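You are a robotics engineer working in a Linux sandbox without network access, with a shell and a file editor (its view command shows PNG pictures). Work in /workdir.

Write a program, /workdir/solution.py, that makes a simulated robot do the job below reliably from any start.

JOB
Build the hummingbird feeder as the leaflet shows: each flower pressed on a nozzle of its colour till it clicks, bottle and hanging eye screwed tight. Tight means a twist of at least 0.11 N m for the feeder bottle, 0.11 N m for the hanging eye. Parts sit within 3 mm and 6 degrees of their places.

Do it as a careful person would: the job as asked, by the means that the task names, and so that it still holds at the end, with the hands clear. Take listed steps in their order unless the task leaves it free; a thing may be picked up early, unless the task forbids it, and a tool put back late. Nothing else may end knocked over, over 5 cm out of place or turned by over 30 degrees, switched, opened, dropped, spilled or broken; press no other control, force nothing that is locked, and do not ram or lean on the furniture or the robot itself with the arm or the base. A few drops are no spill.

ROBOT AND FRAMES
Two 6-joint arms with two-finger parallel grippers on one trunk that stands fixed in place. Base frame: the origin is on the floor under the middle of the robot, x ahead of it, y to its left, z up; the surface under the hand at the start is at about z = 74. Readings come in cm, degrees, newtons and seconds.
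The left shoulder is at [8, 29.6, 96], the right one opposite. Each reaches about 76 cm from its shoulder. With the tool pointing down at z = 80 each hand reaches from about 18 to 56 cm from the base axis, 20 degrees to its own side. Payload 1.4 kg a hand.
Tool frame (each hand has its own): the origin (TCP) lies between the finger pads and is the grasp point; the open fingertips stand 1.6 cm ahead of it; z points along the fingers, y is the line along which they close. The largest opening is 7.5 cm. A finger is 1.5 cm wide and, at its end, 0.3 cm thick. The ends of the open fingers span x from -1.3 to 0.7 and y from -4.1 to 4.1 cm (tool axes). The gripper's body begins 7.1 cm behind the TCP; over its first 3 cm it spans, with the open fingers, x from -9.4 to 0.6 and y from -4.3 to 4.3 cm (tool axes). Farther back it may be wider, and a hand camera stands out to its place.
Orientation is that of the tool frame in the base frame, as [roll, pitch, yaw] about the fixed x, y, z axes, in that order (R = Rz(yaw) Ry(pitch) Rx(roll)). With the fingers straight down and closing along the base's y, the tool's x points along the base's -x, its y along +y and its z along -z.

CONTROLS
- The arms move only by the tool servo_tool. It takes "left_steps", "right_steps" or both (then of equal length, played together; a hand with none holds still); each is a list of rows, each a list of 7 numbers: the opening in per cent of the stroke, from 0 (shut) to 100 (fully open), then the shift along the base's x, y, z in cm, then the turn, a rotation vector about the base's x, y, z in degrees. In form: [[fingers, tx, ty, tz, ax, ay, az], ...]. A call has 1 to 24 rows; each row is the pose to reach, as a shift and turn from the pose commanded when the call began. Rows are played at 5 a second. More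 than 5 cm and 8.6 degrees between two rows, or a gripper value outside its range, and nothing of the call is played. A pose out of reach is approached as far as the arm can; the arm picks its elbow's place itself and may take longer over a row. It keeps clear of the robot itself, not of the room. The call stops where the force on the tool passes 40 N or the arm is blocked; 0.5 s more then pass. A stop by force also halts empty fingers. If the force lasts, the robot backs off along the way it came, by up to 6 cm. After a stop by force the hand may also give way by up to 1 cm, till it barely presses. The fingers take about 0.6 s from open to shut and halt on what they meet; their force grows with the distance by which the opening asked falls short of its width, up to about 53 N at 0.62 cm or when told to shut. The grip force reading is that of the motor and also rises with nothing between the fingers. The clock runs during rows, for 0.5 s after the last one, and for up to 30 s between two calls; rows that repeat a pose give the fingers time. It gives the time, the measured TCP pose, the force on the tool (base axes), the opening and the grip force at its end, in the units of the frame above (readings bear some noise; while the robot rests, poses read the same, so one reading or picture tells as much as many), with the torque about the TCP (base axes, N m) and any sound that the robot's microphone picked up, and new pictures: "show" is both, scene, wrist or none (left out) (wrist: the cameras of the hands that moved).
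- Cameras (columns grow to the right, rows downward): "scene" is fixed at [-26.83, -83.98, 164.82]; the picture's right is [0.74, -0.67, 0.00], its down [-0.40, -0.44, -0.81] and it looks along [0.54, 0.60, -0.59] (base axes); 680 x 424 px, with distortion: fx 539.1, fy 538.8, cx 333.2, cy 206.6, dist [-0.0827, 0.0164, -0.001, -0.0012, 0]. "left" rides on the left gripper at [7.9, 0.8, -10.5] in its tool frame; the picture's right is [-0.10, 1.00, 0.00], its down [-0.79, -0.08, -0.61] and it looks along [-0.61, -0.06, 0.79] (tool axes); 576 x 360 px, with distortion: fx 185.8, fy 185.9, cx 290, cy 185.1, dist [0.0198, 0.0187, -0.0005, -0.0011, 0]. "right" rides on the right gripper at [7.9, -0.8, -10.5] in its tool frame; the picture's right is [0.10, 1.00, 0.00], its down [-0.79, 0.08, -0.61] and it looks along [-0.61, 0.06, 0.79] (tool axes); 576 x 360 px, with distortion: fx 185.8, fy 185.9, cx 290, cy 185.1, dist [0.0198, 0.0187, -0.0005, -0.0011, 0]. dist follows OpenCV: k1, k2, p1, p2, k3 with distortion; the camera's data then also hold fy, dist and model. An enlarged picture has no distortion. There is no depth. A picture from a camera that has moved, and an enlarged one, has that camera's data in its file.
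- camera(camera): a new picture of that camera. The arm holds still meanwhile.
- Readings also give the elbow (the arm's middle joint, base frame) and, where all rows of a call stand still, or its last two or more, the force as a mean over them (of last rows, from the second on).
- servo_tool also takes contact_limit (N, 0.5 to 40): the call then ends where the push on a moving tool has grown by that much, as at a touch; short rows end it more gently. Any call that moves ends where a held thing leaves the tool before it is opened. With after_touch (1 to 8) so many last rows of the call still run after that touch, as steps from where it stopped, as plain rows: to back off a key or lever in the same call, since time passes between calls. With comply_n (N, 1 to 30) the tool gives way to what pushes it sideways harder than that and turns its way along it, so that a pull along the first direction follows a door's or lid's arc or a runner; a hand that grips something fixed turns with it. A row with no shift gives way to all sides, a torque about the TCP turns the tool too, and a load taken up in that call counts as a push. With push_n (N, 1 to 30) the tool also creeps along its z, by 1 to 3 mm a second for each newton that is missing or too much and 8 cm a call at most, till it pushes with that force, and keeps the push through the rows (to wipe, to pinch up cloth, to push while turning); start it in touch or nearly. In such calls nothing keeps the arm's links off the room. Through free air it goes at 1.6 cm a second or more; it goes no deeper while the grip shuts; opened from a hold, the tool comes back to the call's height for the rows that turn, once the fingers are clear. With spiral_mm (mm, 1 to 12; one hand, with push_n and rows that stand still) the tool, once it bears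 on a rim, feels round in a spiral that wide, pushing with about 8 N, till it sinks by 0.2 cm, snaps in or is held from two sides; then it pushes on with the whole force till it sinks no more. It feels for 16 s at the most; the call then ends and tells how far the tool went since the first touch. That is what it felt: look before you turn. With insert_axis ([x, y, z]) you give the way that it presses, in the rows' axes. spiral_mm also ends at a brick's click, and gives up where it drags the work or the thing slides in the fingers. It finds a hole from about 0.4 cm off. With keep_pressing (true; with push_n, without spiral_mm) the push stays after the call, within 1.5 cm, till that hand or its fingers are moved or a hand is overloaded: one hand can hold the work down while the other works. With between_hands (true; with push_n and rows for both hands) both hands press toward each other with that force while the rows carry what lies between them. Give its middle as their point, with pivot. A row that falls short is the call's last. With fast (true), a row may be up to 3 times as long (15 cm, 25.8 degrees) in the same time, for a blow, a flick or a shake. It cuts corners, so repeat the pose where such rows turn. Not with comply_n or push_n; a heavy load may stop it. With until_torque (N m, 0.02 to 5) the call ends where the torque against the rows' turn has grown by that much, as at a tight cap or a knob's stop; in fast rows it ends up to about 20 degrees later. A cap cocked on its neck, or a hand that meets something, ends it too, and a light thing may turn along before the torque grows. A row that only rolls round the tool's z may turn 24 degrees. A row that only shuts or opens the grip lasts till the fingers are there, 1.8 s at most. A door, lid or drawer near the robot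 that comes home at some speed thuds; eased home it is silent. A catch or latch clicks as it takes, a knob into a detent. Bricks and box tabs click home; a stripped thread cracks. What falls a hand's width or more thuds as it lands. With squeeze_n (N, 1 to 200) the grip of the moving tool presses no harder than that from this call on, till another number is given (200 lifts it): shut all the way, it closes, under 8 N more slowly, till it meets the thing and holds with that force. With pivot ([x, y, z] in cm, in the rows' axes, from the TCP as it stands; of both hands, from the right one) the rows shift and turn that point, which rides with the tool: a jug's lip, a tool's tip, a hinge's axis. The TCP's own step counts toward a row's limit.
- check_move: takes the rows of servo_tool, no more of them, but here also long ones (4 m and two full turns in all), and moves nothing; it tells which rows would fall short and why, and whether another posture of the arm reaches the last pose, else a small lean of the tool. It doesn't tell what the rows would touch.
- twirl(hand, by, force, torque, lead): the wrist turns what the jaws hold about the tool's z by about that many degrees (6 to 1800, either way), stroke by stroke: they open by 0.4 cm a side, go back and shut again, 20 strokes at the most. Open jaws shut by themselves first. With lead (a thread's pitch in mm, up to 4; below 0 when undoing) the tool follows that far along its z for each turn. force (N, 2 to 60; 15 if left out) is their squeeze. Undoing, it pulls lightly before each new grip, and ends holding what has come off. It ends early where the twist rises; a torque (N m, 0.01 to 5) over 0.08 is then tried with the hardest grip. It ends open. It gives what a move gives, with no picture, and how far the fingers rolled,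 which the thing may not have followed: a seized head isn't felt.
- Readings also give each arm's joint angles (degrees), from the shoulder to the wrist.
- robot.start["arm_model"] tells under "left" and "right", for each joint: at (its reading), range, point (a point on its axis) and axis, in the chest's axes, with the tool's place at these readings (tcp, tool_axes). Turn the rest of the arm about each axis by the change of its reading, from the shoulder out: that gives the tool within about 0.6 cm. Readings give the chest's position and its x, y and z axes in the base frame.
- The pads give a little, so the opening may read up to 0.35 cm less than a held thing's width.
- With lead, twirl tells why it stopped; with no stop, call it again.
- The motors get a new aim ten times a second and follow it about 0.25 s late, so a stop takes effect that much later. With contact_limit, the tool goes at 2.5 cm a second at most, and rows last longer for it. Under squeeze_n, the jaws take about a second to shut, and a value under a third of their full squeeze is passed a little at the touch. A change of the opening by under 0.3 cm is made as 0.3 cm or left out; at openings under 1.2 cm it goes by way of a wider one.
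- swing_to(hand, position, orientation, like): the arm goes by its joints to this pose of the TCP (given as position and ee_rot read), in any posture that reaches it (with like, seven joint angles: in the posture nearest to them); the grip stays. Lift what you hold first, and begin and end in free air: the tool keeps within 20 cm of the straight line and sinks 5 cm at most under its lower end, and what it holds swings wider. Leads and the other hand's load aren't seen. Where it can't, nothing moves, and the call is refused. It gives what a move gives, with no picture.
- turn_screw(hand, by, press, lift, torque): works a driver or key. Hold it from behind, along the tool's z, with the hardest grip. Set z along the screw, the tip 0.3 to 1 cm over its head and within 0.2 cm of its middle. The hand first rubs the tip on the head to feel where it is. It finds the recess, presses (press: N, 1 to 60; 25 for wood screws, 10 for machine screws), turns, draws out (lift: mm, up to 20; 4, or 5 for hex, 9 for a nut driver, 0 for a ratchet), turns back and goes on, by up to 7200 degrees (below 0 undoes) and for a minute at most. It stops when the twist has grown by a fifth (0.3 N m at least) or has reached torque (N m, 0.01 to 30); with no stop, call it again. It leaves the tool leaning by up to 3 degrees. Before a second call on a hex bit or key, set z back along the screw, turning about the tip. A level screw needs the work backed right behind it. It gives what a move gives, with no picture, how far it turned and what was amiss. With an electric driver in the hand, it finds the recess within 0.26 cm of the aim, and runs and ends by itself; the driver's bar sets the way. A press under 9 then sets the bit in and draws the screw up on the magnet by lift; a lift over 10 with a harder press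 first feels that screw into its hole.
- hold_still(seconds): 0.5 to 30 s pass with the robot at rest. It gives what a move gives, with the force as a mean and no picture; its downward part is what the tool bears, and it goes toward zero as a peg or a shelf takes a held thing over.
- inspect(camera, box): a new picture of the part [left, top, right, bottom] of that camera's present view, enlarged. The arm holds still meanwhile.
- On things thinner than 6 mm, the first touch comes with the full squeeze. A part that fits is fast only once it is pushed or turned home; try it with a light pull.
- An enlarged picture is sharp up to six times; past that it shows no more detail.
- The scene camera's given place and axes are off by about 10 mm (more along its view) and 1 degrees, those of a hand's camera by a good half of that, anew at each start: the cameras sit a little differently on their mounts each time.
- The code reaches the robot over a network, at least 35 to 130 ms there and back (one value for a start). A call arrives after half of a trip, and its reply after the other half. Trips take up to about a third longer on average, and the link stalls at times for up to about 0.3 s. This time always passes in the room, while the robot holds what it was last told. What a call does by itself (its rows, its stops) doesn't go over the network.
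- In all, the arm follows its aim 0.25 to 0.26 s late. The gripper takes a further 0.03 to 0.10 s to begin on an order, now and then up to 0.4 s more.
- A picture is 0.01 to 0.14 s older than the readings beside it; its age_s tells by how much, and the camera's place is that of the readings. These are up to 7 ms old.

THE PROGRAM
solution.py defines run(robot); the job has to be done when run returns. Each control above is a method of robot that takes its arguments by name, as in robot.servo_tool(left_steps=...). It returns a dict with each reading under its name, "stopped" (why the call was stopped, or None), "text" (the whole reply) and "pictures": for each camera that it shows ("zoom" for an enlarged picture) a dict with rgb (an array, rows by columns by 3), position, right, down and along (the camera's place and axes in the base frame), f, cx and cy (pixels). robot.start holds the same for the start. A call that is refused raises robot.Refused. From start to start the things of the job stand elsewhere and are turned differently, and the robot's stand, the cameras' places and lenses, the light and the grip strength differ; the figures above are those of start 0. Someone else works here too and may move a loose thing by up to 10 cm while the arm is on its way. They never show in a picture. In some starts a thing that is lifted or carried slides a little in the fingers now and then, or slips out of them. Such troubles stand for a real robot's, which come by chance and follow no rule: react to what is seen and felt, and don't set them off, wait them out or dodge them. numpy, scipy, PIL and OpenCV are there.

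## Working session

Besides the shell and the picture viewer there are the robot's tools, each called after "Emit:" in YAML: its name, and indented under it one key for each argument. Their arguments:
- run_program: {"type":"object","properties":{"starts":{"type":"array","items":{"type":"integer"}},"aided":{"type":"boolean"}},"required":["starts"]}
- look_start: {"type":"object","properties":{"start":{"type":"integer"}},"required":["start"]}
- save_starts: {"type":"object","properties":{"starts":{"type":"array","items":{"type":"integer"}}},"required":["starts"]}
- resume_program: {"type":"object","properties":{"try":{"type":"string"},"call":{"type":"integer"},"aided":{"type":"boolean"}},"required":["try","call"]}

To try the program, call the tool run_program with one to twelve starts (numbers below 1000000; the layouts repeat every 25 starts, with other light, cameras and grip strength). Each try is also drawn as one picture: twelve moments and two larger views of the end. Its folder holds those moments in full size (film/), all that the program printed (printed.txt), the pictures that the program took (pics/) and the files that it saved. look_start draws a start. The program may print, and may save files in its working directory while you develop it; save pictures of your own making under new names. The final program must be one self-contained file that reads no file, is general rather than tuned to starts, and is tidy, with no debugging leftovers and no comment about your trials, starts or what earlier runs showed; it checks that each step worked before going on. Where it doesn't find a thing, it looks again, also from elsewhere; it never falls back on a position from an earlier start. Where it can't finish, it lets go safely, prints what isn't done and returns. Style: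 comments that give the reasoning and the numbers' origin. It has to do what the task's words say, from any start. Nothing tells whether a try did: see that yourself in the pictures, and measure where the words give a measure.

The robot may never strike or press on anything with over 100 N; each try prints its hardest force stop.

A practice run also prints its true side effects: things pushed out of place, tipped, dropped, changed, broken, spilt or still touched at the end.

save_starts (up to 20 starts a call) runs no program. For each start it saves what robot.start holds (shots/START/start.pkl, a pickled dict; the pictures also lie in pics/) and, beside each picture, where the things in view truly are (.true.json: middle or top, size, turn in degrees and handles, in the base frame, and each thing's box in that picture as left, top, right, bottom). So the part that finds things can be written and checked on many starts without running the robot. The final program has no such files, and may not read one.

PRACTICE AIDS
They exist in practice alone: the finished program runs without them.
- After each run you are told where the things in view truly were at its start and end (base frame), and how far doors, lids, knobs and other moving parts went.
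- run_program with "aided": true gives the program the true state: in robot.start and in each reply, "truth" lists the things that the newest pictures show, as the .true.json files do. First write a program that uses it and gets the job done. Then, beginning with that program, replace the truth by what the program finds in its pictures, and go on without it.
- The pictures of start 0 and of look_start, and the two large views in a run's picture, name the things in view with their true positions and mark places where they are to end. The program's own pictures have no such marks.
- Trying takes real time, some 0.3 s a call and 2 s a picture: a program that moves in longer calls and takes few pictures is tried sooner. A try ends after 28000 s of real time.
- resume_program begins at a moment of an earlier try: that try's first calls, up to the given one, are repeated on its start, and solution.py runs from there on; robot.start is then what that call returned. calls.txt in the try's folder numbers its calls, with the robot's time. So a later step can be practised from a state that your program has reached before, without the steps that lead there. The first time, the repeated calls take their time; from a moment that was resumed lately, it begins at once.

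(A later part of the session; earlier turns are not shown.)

```bash
cd /workdir; cat src/70_handling.py
```

```text
# ------------------------------------------------------ picking and placing

# The middle of the pads' tips in the tool frame.
PAD_TIP = np.array([-0.15, 0, 1.52])
# Beyond these tilts the palm (negative) or the camera (positive) meets the table.
TILTS = (0, 10, -10, 20, -20, 30, -30, 38, -38, 44, 48, 52)
# Where a part is taken when it stands, lies or is upside down: height on its axis, width there,
# how far the tips go past that point, and how far above it the hand waits and looks.
FLOWER_GRIPS = [(1.78, 3.11, .8, 3.2), (1.78, 3.11, .8, 3.6), (.4, 1.8, .8, 3.2)]
GRIPS = {BASIN: [(4.4, 3.18, 1.3, 3.8)], COVER: [(1.3, 4.5, .65, 3.2)], HOOD: [(2.85, 2.7, .65, 3.2)],
         CUP: [(1.3, 4.4, .8, 3.2), (.95, 4.4, .9, 4.2), (.6, 4.4, .8, 3.2)],
         YELLOW_FLOWER: FLOWER_GRIPS, WHITE_FLOWER: FLOWER_GRIPS,
         BOTTLE: [(9.9, 5.6, 1.2, 3.6), (8.5, 5.6, .9, 4.9)], EYE: [(2.69, .82, .9, 2.8), (.55, 2.45, .6, 3.2)]}
# Squeeze in N: firm, as the parts are rigid and are pressed or twisted in the same grip.
SQUEEZE = 40
# How high the gripped place stands above the table on a part that lies.
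LYING_TOPS = {BOTTLE: 5.62, EYE: 2.5, CUP: 4.46, YELLOW_FLOWER: 3.0, WHITE_FLOWER: 3.0}
# How far a held thing may shift and turn in the fingers on one way.
SLIDE = np.array([.15, .05, .15, 1.5, 2.5, 1.5])
# Tilts and rolls for a thing that is too far off for a grasp. The arm reaches furthest with the hand
# almost level, and then the hand has to lie on its side to keep the camera off the table.
LEVEL_HAND, STEEP_HAND = ((67, 64, 60), (90, -90)), ((20, 30, 40, 50), (0, 90, -90))
# A petal is pinched with the tips this far from the flower's axis and this high over its foot: the lower
# finger just meets the tube, and comes up under the petal before the upper one can push it off.
PETAL_PINCH, PETAL_HEIGHT = 0.3, 1.5
# The first opening keeps that finger off the table. Small steps and a soft squeeze do not flick the flower away.
PETAL_OPENINGS, PETAL_SQUEEZE = (1.9, 1.55, 1.2, .87, .54), 7
# A push in N that is sure to keep a touch, in spite of the joints' friction.
LIGHT_PUSH = 2.5
# The feeder is built where the right hand can still turn the eye on its top, and both hands
# reach its nozzles. The basin's perch and a finger's room make the radius that is kept clear.
SITE_RADIUS = 11.5


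class Grasp:
    """The fingers closing along `across` on a thing, tilted about that line from pointing `down`."""

    def __init__(self, thing, grip, down, across, tilt):
        height, self.width, depth, self.rise = grip
        point, down = apply(thing.pose(), height * UP), unit(down - across * (across @ down))
        R = rot(-tilt * across) @ np.c_[np.cross(across, down), across, down]
        self.thing, self.point, self.opening = thing, height * UP, min(FULL_GAP, self.width + 1.5)
        self.held = inverse(pose(point - R @ (PAD_TIP - depth * UP), R)) @ thing.pose()
        # The tilt that the tool has when it holds the thing upright.
        self.slant = np.degrees(np.arctan2(-self.held[0, 2], -self.held[2, 2]))

    @property
    def T(self):
        return self.thing.pose() @ inverse(self.held)


def grasps(thing, tilts=TILTS):
    """The ways to take a thing as it stands or lies."""
    T, part = thing.pose(), thing.part
    axis = T[:3, 2]
    if abs(axis[2]) > 0.8:
        # A flower sits firmly with one petal on one pad and two on the other; the eye by its flats.
        step = {72: 36, 180: 180}.get(part.period, 15)
        grip, down = GRIPS[part][0 if axis[2] > 0 else -1], -axis * np.sign(axis[2])
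        lines = [T[:3, :3] @ rz(turn)[:, 0] for turn in range(0, 360, step)]
    else:
        leans = range(-30, 31, 10) if part is BOTTLE else [0]
        grip, down = GRIPS[part][:2][-1], -UP
        lines = [sign * rot(axis * lean) @ unit(np.cross(UP, axis)) for lean in leans for sign in (1, -1)]
    return [Grasp(thing, grip, down, across, tilt) for across in lines for tilt in tilts]


def backed_off(T, rise):
    """The tool drawn back, half along its fingers and half upwards, by about `rise` in height."""
    way = UP - T[:3, 2]
    return shifted(T, way * rise / max(way[2], 1.5))


def lowest_tip(R):
    """The way from the TCP to the lowest edge of the shut fingertips, for the tool axes R."""
    corners = finger_points(0)
    corners = corners[corners[:, 2] > 1.5] @ R.T
    return corners[corners[:, 2] < corners[:, 2].min() + 0.1].mean(0)


def stretched_hands(bearing, tilts, rolls):
    return [hand_axes(bearing + swing, tilt) @ rz(roll) for swing in range(-24, 25, 8) for tilt in tilts for roll in rolls]


def steady_rests(part):
    """The ways in which a part is set down, the best first; the eye is too shaky on its foot or its ring's edge."""
    return RESTS[part][-1:] if part is EYE else RESTS[part]


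def spun(T, step=15):
    return [T @ pose(R=rz(spin)) for spin in range(0, 360, step)]


class Goal:
    """Where a thing shall go: any of some `seats` in the frame of its host (None for the table).

    It is clear of the host at `clear` above its seat. `slants` is the range of Grasp.slant that will do.
    """

    def __init__(self, host, seats, clear=0.5, slants=(-180, 180)):
        self.host, self.seats, self.clear, self.slants = host, seats, clear, slants

    def pose(self, seat, height=0.0):
        return shifted(seat if self.host is None else self.host.pose() @ seat, height * UP)


class Handling(Survey):

    def __init__(self, robot):
        super().__init__(robot)
        self.site = None
        # After a failure, chance enters the choices, so that the same thing is not tried again.
        self.whim = 0.0

    def choose(self, arm, options, gaps, most=np.inf):
        """The best (cost, anything) of (tool poses, anything) options, or None.

        The arm must reach all poses of an option with room round hand and forearm. `gaps` lists
        (points of the tool frame, obstacles) that may come closer than that in the first pose.
        """
        rough = []
        for poses, extra in options:
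            q = joints_for(arm.side, poses[0])
            if leeway(q) > -6:
                tilt = angle_between(poses[0][:3, 2], -UP)
                # A stretched arm sags, and answers poorly to small steps.
                cost = tilt ** 2 / 60 + 0.04 * abs(q[5]) + 0.05 * abs(q[4]) + 0.5 * max(0, 60 - q[2])
                rough.append((cost + self.whim * self.random.random(), poses, extra))
        best, obstacles = None, self.obstacles(arm)
        for cost, poses, extra in sorted(rough, key=lambda option: option[0]):
            if cost >= most:
                break
            spare = min(leeway(arm.joints(T, 1, 0)) for T in poses)
            cost += 1.5 * max(0, 8 - spare)
            if spare < 2 or cost >= most:
                continue
            body = min(self.room(arm, T, obstacles).min() for T in poses)
            tips = min(distance_to(near, apply(poses[0], points)) for points, near in gaps)
            cost += 15 * max(0, 1.2 - body) + 15 * max(0, 0.8 - tips)
            if body > 0.35 and tips > 0.15 and apply(poses[0], gaps[0][0])[:, 2].min() > TABLE_Z + 0.2 and cost < most:
                best, most = (cost, extra), cost
        return best

    def choose_grasp(self, arm, options, most=np.inf):
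        gaps = [(finger_points(options[0].opening), self.obstacles(arm, [options[0].thing]))]
        return self.choose(arm, [([g.T, backed_off(g.T, g.rise)], g) for g in options], gaps, most)

    def choose_seat(self, arm, thing, held, width, goal, most=np.inf):
        """The best (cost, seat) for a thing that has the pose `held` in the tool frame."""
        hosts = self.family(goal.host) if goal.host else []
        gaps = [(finger_points(width + 1.2), self.obstacles(arm, [thing])),
                (apply(held, thing.part.skin), self.obstacles(arm, [thing] + hosts))]
        options = [([goal.pose(seat, h) @ inverse(held) for h in (0, goal.clear + 1.5)], seat) for seat in goal.seats]
        return self.choose(arm, options, gaps, most)

    def plan(self, thing, goal):
        """The best (arm, grasp) with which a thing can be both taken and brought to a goal, or None."""
        groups = {}
        for grasp in grasps(thing):
            if goal.slants[0] <= grasp.slant <= goal.slants[1]:
                groups.setdefault(round(grasp.slant / 4), []).append(grasp)
        best, most = None, np.inf
        for key in sorted(groups, key=abs):
            for arm in self.arms:
                taking = self.choose_grasp(arm, groups[key], most)
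                placing = taking and self.choose_seat(arm, thing, taking[1].held, taking[1].width, goal, most - taking[0])
                if placing:
                    best, most = (arm, taking[1]), taking[0] + placing[0]
        return best

    def see(self, arm, thing):
        """Measure a thing on the table, or the feeder, from the hand that is over it."""
        if not self.look(arm.camera, thing) and not self.measure(self.picture(arm.camera), thing):
            self.family(thing)[0].lose()
            raise Trouble(f'the {thing.name} is not where it was')

    def see_held(self, arm, share=1.0):
        """Measure how the thing sits in the fingers, allowing for more and more of a slide."""
        for share in (share, 2.5, 5):
            arm.held.unsettle(SLIDE * share)
            if self.look(arm.camera, arm.held):
                return
        raise Trouble(f'the {arm.held.name} does not sit in the {arm.side} hand as it did')

    def close_on(self, arm, grasp):
        """Bring the open fingers round a thing from just above it, and shut them."""
        thing = grasp.thing
        arm.descend(grasp.T)
        if length(arm.place - grasp.T[:3, 3]) > 0.6:
            raise Trouble(f'the fingers met something beside the {thing.name}')
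        arm.grip(0, squeeze_n=SQUEEZE)
        if abs(arm.gap - grasp.width + 0.1) > 0.45:
            raise Trouble(f'the fingers closed to {arm.gap} cm on the {thing.name}')
        # Closing centres the thing between the pads, and may rock one that lies.
        held, upright = inverse(arm.pose()) @ thing.pose(), abs(thing.pose()[2, 2]) > 0.8
        held[1, 3] -= apply(held, grasp.point)[1]
        thing.put(arm, held, [.05, .06, .05, .5, .5, 3] if upright else [.1, .06, .1, 4, 2, 4])
        arm.held, arm.width = thing, grasp.width

    def hover(self, arm, grasp):
        """Wait with open fingers just above a grasp, and correct it by what the hand's camera shows."""
        self.travel(arm, backed_off(grasp.T, grasp.rise))
        for _ in range(3):
            self.see(arm, grasp.thing)
            hover = backed_off(grasp.T, grasp.rise)
            miss = length(arm.place - hover[:3, 3])
            if miss > 2.5 or min(leeway(arm.joints(T)) for T in (grasp.T, hover)) < -1:
                raise Trouble(f'the {grasp.thing.name} is not where its grasp was planned')
            arm.settle(hover, grasp.T[:3, 3] - hover[:3, 3])
            if miss < 0.5:
                break
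        arm.refuge = hover[:3, 3]

    def pick(self, arm, grasp):
        """Take a thing from the table; false if a closer look shows that this grasp will not do."""
        self.take_turn(arm)
        arm.opening = grasp.opening
        # The first look is from above all low parts, as the thing may have been moved meanwhile.
        above = backed_off(grasp.T, grasp.rise + 5)
        if length(arm.place - above[:3, 3]) > 3 and leeway(arm.joints(above)) > 0:
            self.travel(arm, above)
            if grasp.thing not in self.measure_all(self.picture(arm.camera), self.things):
                self.see(arm, grasp.thing)
            if not self.choose_grasp(arm, [grasp]):
                return False
        self.hover(arm, grasp)
        self.close_on(arm, grasp)
        arm.withdraw()
        self.see_held(arm)
        return True

    def take(self, thing, goal):
        """Get a thing into a hand so that it can be brought to a goal; returns that arm.

        If no grasp suits both ends, the thing is first put down in a better place or position.
        """
        for _ in range(8):
            plan = self.plan(thing, goal)
            if plan is None:
                self.fetch(thing)
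            elif self.pick(*plan):
                return plan[0]
        raise Trouble(f'no way is found to take the {thing.name}')

    def holding(self, arm, goal, seat, height):
        """The tool pose that holds the thing `height` above a seat."""
        return goal.pose(seat, height) @ inverse(arm.held.local())

    def carry(self, arm, goal):
        """Carry the held thing to above one of the goal's seats; returns that seat."""
        thing = arm.held
        choice = self.choose_seat(arm, thing, thing.local(), arm.gap, goal)
        if choice is None:
            raise Trouble(f'the {thing.name} cannot be brought to its place as it is held')
        self.travel(arm, self.holding(arm, goal, choice[1], goal.clear + 1.5))
        return choice[1]

    def let_go(self, arm, thing, host, T, deviation):
        """Take the load off the held thing, believed at T on its host, and open the fingers."""
        thing.put(host, T, deviation)
        arm.held, arm.refuge = None, backed_off(arm.pose(), 3.2)[:3, 3]
        arm.relax()
        arm.grip(arm.gap + 1.2)

    def berths(self, thing, rest):
        """A goal of free places on the table, off the site and within easy reach of a hand."""
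        upright, rest = abs(rest[2, 2]) > 0.99, shifted(rest, -apply(rest, thing.about) * [1, 1, 0])
        size = length(apply(rest, thing.part.skin)[:, :2]).max()
        obstacles, spots, seats = self.obstacles(None, [thing]), [], []
        for spot in grid(np.arange(26, 53, 2), np.arange(-46, 47, 2), [0]):
            arm = min(self.arms, key=lambda arm: arm.distance(spot))
            # At about 36 cm from its foot, an arm can tilt its hand furthest to all sides.
            off, from_site = abs(arm.distance(spot) - 36), length((spot - self.site)[:2])
            room = min(distance_to(obstacles, spot + [[0, 0, TABLE_Z + 1]]), from_site - SITE_RADIUS + 1.5) - size
            if off < (8 if upright else 5) and room > 2:
                cost = 0.1 * length((spot - thing.middle)[:2]) + 0.3 * off + 2 * max(0, 7 - room) + 0.3 * max(0, 28 - from_site)
                spots.append((cost + self.whim * self.random.random() / 2, arm.bearing(spot), spot))
        for _ in range(4):
            if spots:
                _, bearing, spot = min(spots, key=lambda s: s[0])
                spots = [s for s in spots if length(s[2] - spot) > 7]
                # A lying thing can be stood up unless its foot points at the arm.
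                for turn in [0] if upright else (180, 140, -140, 100, -100, 70, -70):
                    seats += spun(pose(spot, rz(bearing + turn)) @ rest, 15 if upright else thing.part.period or 20)
        return Goal(None, seats)

    def set_down(self, arm, goal, rest=STANDING):
        """Put the held thing on the table, and see that it stays there."""
        thing = arm.held
        seat = self.carry(arm, goal)
        with contextlib.suppress(Trouble):  # however it sits in the fingers, it has to be put down
            self.see_held(arm)
        self.measure_all(self.picture(arm.camera), [t for t in self.things if t is not thing])
        arm.settle(self.holding(arm, goal, seat, 1.2), -UP, 0.3)
        # The table's height is known to 3 mm; the soft joints make that a light touch.
        arm.descend(self.holding(arm, goal, seat, -0.2), 0.5)
        seat = shifted(seat, (thing.middle - apply(seat, thing.about)) * [1, 1, 0])
        self.let_go(arm, thing, None, seat, on_table(0.3, 5, abs(rest[2, 2]) > 0.99))
        thing.rests = [rest]
        arm.withdraw()
        if not self.look(arm.camera, thing) and not self.look(self.scene, thing):
            thing.lose()
            raise Trouble(f'the {thing.name} did not stay where it was set down')

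    def fetch(self, thing):
        """Bring a thing into easy reach, as upright as one grasp allows."""
        rests = steady_rests(thing.part)
        for rest in [rest for rest in rests if rest[2, 2] > thing.pose()[2, 2] - 0.1] or rests:
            goal = self.berths(thing, rest)
            plan = self.plan(thing, goal)
            if plan:
                if self.pick(*plan):
                    self.set_down(plan[0], goal, rest)
                return
        standing_flower = thing in self.flowers and thing.pose()[2, 2] > 0.8
        if not (standing_flower and self.tug(thing)) and not self.drag(thing):
            raise Trouble(f'the {thing.name} is out of reach')

    def pulls(self, thing):
        """(arm, shift) for the free ways on which a thing can be drawn to an arm, the best first."""
        skin, others = apply(thing.pose(), thing.part.skin), self.obstacles(None, [thing])
        arms = sorted(self.arms, key=lambda arm: arm.distance(thing.middle))
        for arm, far, aside in itertools.product(arms, (11, 7, 4), (0, 25, -25, 50, -50)):
            pull = -far * rz(arm.bearing(thing.middle) + aside)[:, 0]
            if min(distance_to(others, skin + pull * share) for share in (0.33, 0.67, 1)) > 0.8:
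                yield arm, pull

    def tug(self, flower):
        """Bring a standing flower nearer by the edge of a petal, as it tips over if it is drawn; false if there is no way."""
        petals, gaps = apply(flower.pose(), PETAL_HEIGHT * UP), [(finger_points(PETAL_OPENINGS[0]), self.obstacles(None, [flower]))]
        for arm, pull in self.pulls(flower):
            poses = [pose(petals - PETAL_PINCH * unit(R[:, 2] * [1, 1, 0]) - R @ PAD_TIP, R)
                     for R in stretched_hands(arm.bearing(petals), *LEVEL_HAND)]
            options = [([shifted(T, way + back) for way in (0, pull / 2, pull) for back in (0, -2.2 * T[:3, 2])], T) for T in poses]
            choice = self.choose(arm, options, gaps)
            if choice:
                self.pinch(arm, flower, choice[1], pull)
                return True
        return False

    def pinch(self, arm, flower, T, pull):
        self.take_turn(arm)
        arm.opening, back, planned = PETAL_OPENINGS[0], -2.2 * T[:3, 2], flower.middle

        def seen_pinch():
            self.see(arm, flower)
            if length(flower.middle - planned) > 2.5:
                raise Trouble(f'the {flower.name} is not where its pinch was planned')
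            return shifted(T, flower.middle - planned)

        self.travel(arm, shifted(T, back + 2.5 * UP))
        for _ in range(2):
            arm.settle(shifted(seen_pinch(), back), -back, 0.2)
        arm.refuge = arm.place
        arm.descend(shifted(T, flower.middle - planned + back / 4), 0.5)
        arm.descend(seen_pinch(), 0.3)
        # Until it is set down, the flower may spring out of this grip to anywhere.
        flower.lose()
        for opening in PETAL_OPENINGS[1:]:
            arm.grip(opening, squeeze_n=PETAL_SQUEEZE)
        if arm.gap < PETAL_OPENINGS[-1] + 0.03:
            raise Trouble(f'the fingers missed the petal of the {flower.name}')
        start, arm.refuge = arm.pose(), arm.refuge + pull
        arm.slide(shifted(start, 1.3 * UP), push=0)
        arm.slide(shifted(start, pull + 1.3 * UP), 1.5)
        arm.descend(shifted(start, pull - 0.1 * UP), 0.4)
        flower.put(None, shifted(flower.pose(), (arm.place - start[:3, 3]) * [1, 1, 0]), on_table(0.7, 10))
        arm.grip(PETAL_OPENINGS[0])
        arm.withdraw()
        self.see(arm, flower)

    def drag(self, thing):
        """Lay the shut fingers on a thing and draw it nearer; false if there is no way."""
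        part, T = thing.part, thing.pose()
        lying = abs(T[2, 2]) < 0.8
        top = apply(T, GRIPS[part][1 if lying else 0][0] * UP)
        top[2] = TABLE_Z + LYING_TOPS.get(part, 0) if lying else apply(T, part.skin)[:, 2].max()
        for hand, (arm, pull) in itertools.product((LEVEL_HAND, STEEP_HAND), self.pulls(thing)):
            # The tips press a little beyond the middle, or the friction on the table tips the thing towards the hand.
            poses = [pose(top - 0.5 * unit(pull) - lowest_tip(R), R) for R in stretched_hands(arm.bearing(top), *hand)]
            options = [([U, backed_off(U, 2.2), shifted(U, pull / 2), shifted(U, pull)], U) for U in poses]
            choice = self.choose(arm, options, [(finger_points(0), self.obstacles(None, [thing]))])
            if choice:
                self.draw(arm, thing, choice[1], pull)
                return True
        return False

    def draw(self, arm, thing, T, pull):
        self.take_turn(arm)
        offset, arm.opening = T[:3, 3] - thing.middle, 2.5
        self.travel(arm, backed_off(T, 3))
        self.see(arm, thing)
        arm.opening = 0
        arm.settle(pose(thing.middle + offset + 1.5 * UP, T[:3, :3]), -UP, 0.3)
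        arm.refuge = arm.place + UP
        arm.descend(pose(thing.middle + offset - 0.2 * UP, T[:3, :3]), 0.4)
        start = arm.pose()
        arm.slide(start, 0.5, LIGHT_PUSH)
        arm.slide(shifted(start, pull), 0.8, LIGHT_PUSH)
        moved = shifted(thing.pose(), (arm.place - start[:3, 3]) * [1, 1, 0])
        thing.put(None, moved, on_table(1, 20, abs(moved[2, 2]) > 0.8))
        arm.refuge = arm.place + 3.5 * UP
        arm.relax()
        arm.withdraw()
        arm.grip(2.5)
        self.see(arm, thing)
```

```bash
cd /workdir; cat src/80_assembly.py
```

```text
# ------------------------------------------------------ building the feeder

# For each part on the feeder: the height of its seat on its host, how far above that it is clear
# of the host, and how far above it the post, nozzle or stem meets its hole. All from the shapes.
SEATS = {COVER: (2.62, 2.85, 2.8), YELLOW_FLOWER: (.4, .9, .86), WHITE_FLOWER: (.4, .9, .86), BOTTLE: (4.4, 1.1, 1.02),
         HOOD: (10.35, 6.3, 4.4), CUP: (13.75, 2.9, 2.8), EYE: (15.8, .85, .8)}
# Where the next tries aim if a part misses its hole: round the place where the hole was seen.
PECKS = [np.zeros(3)] * 2 + list(circle(0.16, 0, 5))
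# The turn that takes each thread from its start to its stop.
THREADS = {BOTTLE: 900, EYE: 1090}
STROKE_ROLL = 106
# The twist in N m that counts as tight: the 0.11 asked for, and twice the error of its reading.
TIGHT = 0.15
# The least score of a sighting right on a part's seat, where little else can be.
SEATED_SCORE = 1.25
TRIES = 14


class Assembly(Handling):

    def __init__(self, robot):
        super().__init__(robot)
        self.turned = {BOTTLE: 0, EYE: 0}
        self.running = {BOTTLE: [], EYE: []}
        self.mounting = None

    def choose_site(self):
        """The place for the feeder that has the fewest things in its way."""
        def cost(spot):
            crowd = sum((1000 if thing is self.dish else 20) + SITE_RADIUS - gap
                        for thing, gap in self.gaps_round(spot).items() if gap < SITE_RADIUS)
            return crowd + abs(self.right.distance(spot) - 33) + 0.5 * self.left.distance(spot)

        # Nearer than this, the command for a hard push on the near nozzles would lie in the platform.
        spots = grid(np.arange(30.5, 36), np.arange(-14, 0), [TABLE_Z])
        spots = spots[(np.abs(self.right.distance(spots) - 32.5) < 2.5) & (self.left.distance(spots) < 46.5)]
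        self.site = min(spots, key=cost)

    def gaps_round(self, spot):
        return {t: length((apply(t.pose(), t.part.skin) - spot)[:, :2]).min() for t in self.things
                if t.known and t not in self.family(self.basin)}

    def place_basin(self):
        if self.site is None:
            self.choose_site()
        for _ in range(10):
            thing, gap = min(self.gaps_round(self.site).items(), key=lambda item: item[1])
            if gap < SITE_RADIUS - 1 and thing is not self.dish:
                self.fetch(thing)
        if length((self.basin.place - self.site)[:2]) > 1.5:
            goal = Goal(None, spun(pose(self.site)))
            self.set_down(self.take(self.basin, goal), goal)
        if length((self.basin.place - self.site)[:2]) > 1.5:
            raise Trouble('the basin is not where it was to go')

    def goal_for(self, thing, host, slants, places=((0, 0, 0),)):
        """The goal of a part's seats on its host; a screwed part is brought to the start of its thread."""
        z, clear, catch = SEATS[thing.part]
        start = catch if thing.part in THREADS else 0
        seats = [seat for place in places for seat in spun(pose([*place[:2], z + start]), 10)]
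        return Goal(host, seats, clear - start, slants)

    def see_feeder(self, arm):
        """Measure the feeder and the held part together, from the hand and from the scene camera."""
        feeder, held = self.family(self.basin), [arm.held] if arm.held else []
        points = np.vstack([apply(t.pose(), t.part.skin) for t in feeder + held])
        views = self.picture(arm.camera), self.picture(self.scene, points)
        for _ in range(2):
            seen = [thing for view in views for thing in self.measure_all(view, feeder + held)]
            if set(seen) & set(feeder):
                return seen
            self.jostle(1.5)
        self.basin.lose()
        raise Trouble('the feeder is not where it was')

    def jostle(self, shift):
        """Allow for the feeder having slid on the table, and the cover on the basin."""
        self.basin.unsettle(on_table(shift, 0))
        if self.cover.parent is self.basin:
            self.cover.unsettle([.04, .04, 0, 0, 0, 8 * shift])

    def offset(self, arm, goal, seat):
        """Where the held part is from its seat."""
        return arm.held.place - goal.pose(seat)[:3, 3]

    def align(self, arm, goal, seat, aim):
        """Hold the part just clear of its host and right over its seat."""
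        for k in range(8):
            self.see_feeder(arm)
            miss = length((self.offset(arm, goal, seat) - aim)[:2])
            if miss > 3:
                raise Trouble('the feeder stands otherwise than it did')
            if k and miss < max(0.1, 0.04 * k):
                return
            arm.settle(shifted(self.holding(arm, goal, seat, goal.clear + 0.6), aim), -UP, 0.08)
            arm.refuge = arm.place + UP
            self.see_held(arm, 0.2)
        raise Trouble(f'the {arm.held.name} does not come to rest over its seat')

    def mount(self, thing, goal, lower, sure):
        """Aim a part at its post, nozzle or stem and `lower` it until that says that it is on; returns the arm.

        Its height is then known to within `sure`. A part that may be fast on the feeder is let go
        there whatever goes wrong, or the hand would carry the feeder off.
        """
        arm = self.take(thing, goal)
        arm.home, self.mounting = False, (thing, goal)
        seat = self.carry(arm, goal)
        try:
            for aim in PECKS:
                self.see_held(arm)
                self.align(arm, goal, seat, aim)
                self.jostle(0.1)
                arm.home = lower(arm, goal, seat, aim)
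                if arm.home:
                    return arm
                arm.slide(self.holding(arm, goal, seat, goal.clear + 1))
                self.jostle(0.2)
            raise Trouble(f'the {thing.name} does not find its hole')
        finally:
            if arm.home:
                turn = rz(heading((inverse(goal.host.pose()) @ thing.pose())[:3, 0]))
                self.let_go(arm, thing, goal.host, pose(seat[:3, 3], turn), [.06, .06, sure, 1, 1, 3])
                self.jostle(0.3)
                arm.withdraw()

    def height_of(self, arm, thing):
        """How far a part on the feeder is seen above its seat."""
        for _ in range(2):
            if thing in self.see_feeder(arm) + [thing for camera in (arm.camera, self.scene) if self.look(camera, thing)]:
                return thing.local()[2, 3] - SEATS[thing.part][0]
            thing.unsettle([.2, .2, .8, 4, 4, 15])
        thing.lose()
        raise Trouble(f'the {thing.name} is not on the feeder')

    def slip_on(self, arm, goal, seat, aim):
        catch = SEATS[arm.held.part][2]
        arm.descend(shifted(self.holding(arm, goal, seat, catch - 1), aim), 0.3)
        if self.offset(arm, goal, seat)[2] > catch - 0.5:
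            return False
        # From here the post or stem leads it.
        arm.descend(shifted(arm.pose(), (-0.2 - self.offset(arm, goal, seat)[2]) * UP), 0.5)
        return self.offset(arm, goal, seat)[2] < 0.6

    def stack(self, thing, host):
        """Lower the cover over the post, or the hood or the cup over the stem."""
        arm = max(self.arms, key=lambda arm: arm.place[0])
        if thing.parent is not host:
            arm = self.mount(thing, self.goal_for(thing, host, (-22, 55)), self.slip_on, 0.25)
        if abs(self.height_of(arm, thing)) > 0.35:
            raise Trouble(f'the {thing.name} is not down on its seat')

    def free_nozzles(self, part):
        taken = [flower.local()[:2, 3] for flower in self.flowers if flower.parent is self.cover]
        places = [nozzle_place(k) for k in range(part is WHITE_FLOWER, 6, 2)]
        return [place for place in places if all(length(place[:2] - other) > 2 for other in taken)]

    def press_on(self, arm, goal, seat, aim):
        """Push the flower down its nozzle, harder and harder until it clicks; nothing else shows that it is fast."""
        arm.slide(shifted(self.holding(arm, goal, seat, 0.2), aim), 0.3, push=5)
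        if self.offset(arm, goal, seat)[2] < 0.6:
            T = arm.pose()
            for push in (11, 17, 23, 29):
                if not arm.home:
                    arm.slide(T, 0.5, push)
        return arm.home

    def fit_flower(self, part, count):
        """Press flowers of one colour on their nozzles until `count` of them are on."""
        loose = [flower for flower in self.flowers if flower.part is part and flower.parent is None]
        if 3 - len(loose) >= count:
            return
        flower = min(loose, key=lambda flower: min(arm.distance(flower.place) for arm in self.arms))
        # Held at more of a slant, it would turn in the fingers when pressed.
        goal = self.goal_for(flower, self.cover, (-12, 22), self.free_nozzles(part))
        self.see_feeder(self.mount(flower, goal, self.press_on, 0.03))

    def arc(self, arm, axis, until, step):
        """Joint readings that turn the upright tool about an upright axis as far as the roll `until`."""
        T, path = arm.pose(), []
        T = pose(axis) @ pose(R=turn_onto(T[:3, 2], -UP)) @ pose(-axis) @ T
        for k in range(40):
            q = arm.joints(pose(axis, rz(step * k)) @ pose(-axis) @ T)
            if k and (q[5] - until) * step > 0:
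                break
            path.append(q)
        return path

    def regrip(self, arm, thing):
        """Take a part that sits on its thread from above, with the wrist turned far back."""
        def best_grasp():
            options = [(arm.joints(grasp.T)[5], grasp) for grasp in grasps(thing, [0])]
            return max((option for option in options if option[0] < STROKE_ROLL + 3), key=lambda option: option[0])

        roll, grasp = best_grasp()
        if length(arm.place - grasp.T[:3, 3]) > 1.2 or angle_between(arm.pose()[:3, 2], -UP) > 8:
            self.take_turn(arm)
            arm.opening = min(FULL_GAP, 2 * thing.part.radius + 1.8)
            self.hover(arm, grasp)
        else:
            arm.grip(2 * thing.part.radius + 2.2)
            arm.follow(self.arc(arm, apply(thing.pose(), grasp.point), roll, 18), fast=True)
            if not self.measure_all(self.picture(arm.camera), self.family(thing)):
                self.see_feeder(arm)
            grasp = best_grasp()[1]
            arm.settle(shifted(grasp.T, 0.3 * UP), -UP, 0.15)
        self.close_on(arm, grasp)

    def stroke(self, arm, thing, host, push):
        """Turn a part clockwise as far as the wrist goes, and let go; returns the twists read."""
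        self.regrip(arm, thing)
        twists = []
        try:
            path = self.arc(arm, apply(thing.pose(), GRIPS[thing.part][0][0] * UP), -STROKE_ROLL, -7)
            arm.follow(path[:1], 1, push)
            for first in range(1, len(path), 6):
                arm.follow(path[first:first + 6], 3, push)
                twists.append(arm.twist)
            self.turned[thing.part] += 7 * (len(path) - 1)
        finally:
            z, _, catch = SEATS[thing.part]
            z += catch * max(0, 1 - self.turned[thing.part] / THREADS[thing.part])
            turn = rz(heading((inverse(host.pose()) @ thing.pose())[:3, 0]))
            self.let_go(arm, thing, host, pose(z * UP, turn), [.03, .03, .15, .3, .3, 4])
            self.jostle(0.35)
        return twists

    def touch_on(self, arm, goal, seat, aim):
        """Set the part on the start of its thread and move it a little: if the thread has taken, the feeder comes along.

        The start of a thread holds a pull of about 3 N, enough for the basin but not for the whole
        feeder. So the bottle is lifted, and the eye is moved sideways, where a loose one slides on the stem.
        """
        arm.home, T = True, shifted(self.holding(arm, goal, seat, 0), aim)
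        for push in (0, LIGHT_PUSH):
            arm.slide(T, 0.25, push, eased=True)
        T, stand, level = arm.pose(), self.basin.pose(), self.offset(arm, goal, seat)[2]
        if arm.held is self.eye:
            aside = unit(T[:3, 1] * [1, 1, 0])
            arm.slide(shifted(T, np.copysign(1.3, aside @ (self.site - stand[:3, 3])) * aside), 0.3, LIGHT_PUSH, eased=True)
        else:
            arm.slide(shifted(T, 1.2 * UP), 0.4, 0, eased=True)
        self.basin.unsettle([.4, .4, .5 * (arm.held is self.bottle), 1, 1, 0])
        try:
            self.see_feeder(arm)
            arm.home = length(self.offset(arm, goal, seat) - level * UP) < 0.4
        finally:
            self.basin.put(None, shifted(stand, (self.basin.place - stand[:3, 3]) * [1, 1, 0]), on_table(0.3, 0))
            if arm.home:
                arm.descend(self.holding(arm, goal, seat, level - 0.1), 0.4)
        return arm.home

    def tighten(self, arm, thing, host):
        """Turn a part stroke by stroke; returns the twist that it took in the last one.

        The feeder is held by its friction on the table alone, so it turns along once the thread is
        tight, at a twist that grows with the push: about 0.01 N m for each N. Nothing can strip.
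        """
        part, twist = thing.part, 0.0
        while self.turned[part] < THREADS[part] - 60:
            early = self.turned[part] < THREADS[part] - 400
            self.running[part] += self.stroke(arm, thing, host, 10) * early
        for push in (18, 22, 26, 30):
            if twist < TIGHT:
                # What the joints' own friction adds to the reading is known from the easy turns.
                twist = np.median(self.stroke(arm, thing, host, push)) - np.median(self.running[part])
        return twist

    def screw(self, thing, host):
        """Screw the bottle on the post, or the eye on the stem."""
        arm, part = self.right, thing.part
        if thing.parent is not host:
            # The bottle is stood up first; the lying eye can only be brought from the side.
            goal = self.goal_for(thing, host, (-12, 12) if part is BOTTLE else (-88, 88))
            self.turned[part], self.running[part] = 0, []
            self.height_of(self.mount(thing, goal, self.touch_on, 0.1), thing)
        # From now on the feeder's turn on the table is not known, and no longer matters.
        for rider in self.flowers + [self.cover]:
            rider.tracked = False
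        twist = self.tighten(arm, thing, host)
        arm.grip(2 * part.radius + 2.2)
        arm.refuge = arm.place + GRIPS[part][0][3] * UP
        arm.withdraw()
        thing.unsettle([0, 0, .4, 0, 0, 0])
        height = self.height_of(arm, thing)
        if twist < TIGHT or height > 0.35:
            raise Trouble(f'the {thing.name} takes {twist:.2f} N m and is {height:.1f} cm above its seat')

    def free_hands(self):
        """Take the hands back from whatever they touch, and put down what they hold."""
        for arm in self.arms:
            if arm.held is not None:
                with contextlib.suppress(Trouble):  # the fingers meet if the thing is gone
                    arm.grip(0)
            if arm.refuge is not None:
                arm.relax()
                if arm.held is None:
                    arm.grip(max(arm.opening, arm.gap + 1.2, 3))
                arm.withdraw()
        for arm in self.arms:
            if arm.held is not None:
                self.update(self.picture(arm.camera))
                self.sweep(self.scene)
                self.put_away(arm)

    def put_away(self, arm):
        """Put the held thing on the table: in a steady rest if the grip allows one, else with the least fall."""
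        thing, leaning = arm.held, []
        for hand in (pose(R=hand_axes(0, tilt)) for tilt in TILTS):
            T = hand @ thing.local()
            lowest = min(apply(T, thing.part.skin)[:, 2].min(), apply(hand, finger_points(FULL_GAP))[:, 2].min() - 0.4)
            leaning.append(pose((TABLE_Z + T[2, 3] - lowest) * UP, rz(-heading(T[:3, 2])) @ T[:3, :3]))
        for rest in steady_rests(thing.part) + sorted(leaning, key=lambda rest: apply(rest, thing.about)[2]):
            goal = self.berths(thing, rest)
            if self.choose_seat(arm, thing, thing.local(), arm.gap, goal):
                return self.set_down(arm, goal, rest)
        raise Trouble(f'no place is found for the {thing.name}')

    def look_on_seat(self, camera, thing, goal):
        """A part that has left the hand may have dropped over its post or stem."""
        T = goal.pose(goal.seats[0])
        view = self.picture(camera, apply(T, thing.part.skin))
        score, U, _ = sighting(view, thing.part, pose(T[2, 3] * UP), apply(T, thing.about), self.bodies(camera))
        if score > SEATED_SCORE and length(np.subtract(*view.pixels([U[:3, 3], T[:3, 3]]))) < view.scale(T[:3, 3]):
            turn = rz(heading((inverse(goal.host.pose()) @ U)[:3, 0]))
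            thing.put(goal.host, pose(goal.seats[0][:3, 3], turn), [.06, .06, .4, 1, 1, 10])

    def recover(self):
        """After a failure: hands back and empty, and every part found again."""
        self.free_hands()
        for camera in [arm.camera for arm in self.arms if arm.place[0] > 22] + [self.scene]:
            if camera is not self.scene:
                self.update(self.picture(camera))
            if self.mounting and self.mounting[0] in self.missing() and self.mounting[0] not in self.flowers:
                self.look_on_seat(camera, *self.mounting)
        self.sweep(self.scene)
        self.hunt()

    def steps(self):
        """The leaflet's steps, in its order."""
        flowers = [(f'{part.name} {k + 1}', self.fit_flower, part, k + 1) for part in (YELLOW_FLOWER, WHITE_FLOWER) for k in range(3)]
        return [('finding the parts', self.survey), ('basin', self.place_basin), ('cover', self.stack, self.cover, self.basin), *flowers,
                ('bottle', self.screw, self.bottle, self.basin), ('hood', self.stack, self.hood, self.bottle),
                ('ant cup', self.stack, self.cup, self.bottle), ('hanging eye', self.screw, self.eye, self.bottle)]

    def attempt(self, name, step, *arguments):
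        """Do a step, trying again after each failure; false if it cannot be done."""
        for tries in range(TRIES):
            self.whim = 4.0 * tries
            try:
                if tries:
                    self.recover()
                step(*arguments)
                return True
            except Trouble as trouble:
                print(f'{name}: {trouble}')
        return False

    def clear_hands(self):
        for tries in range(3):
            self.whim = 10.0 * tries
            try:
                self.free_hands()
                for arm in sorted(self.arms, key=lambda arm: -arm.place[0]):
                    self.park(arm)
                return
            except Trouble as trouble:
                print(f'clearing the hands: {trouble}')


def run(robot):
    job = Assembly(robot)
    steps = job.steps()
    while steps and job.attempt(*steps[0]):
        steps.pop(0)
    job.clear_hands()
    print('Not done: ' + ', '.join(step[0] for step in steps) if steps else 'The feeder is built.')
```

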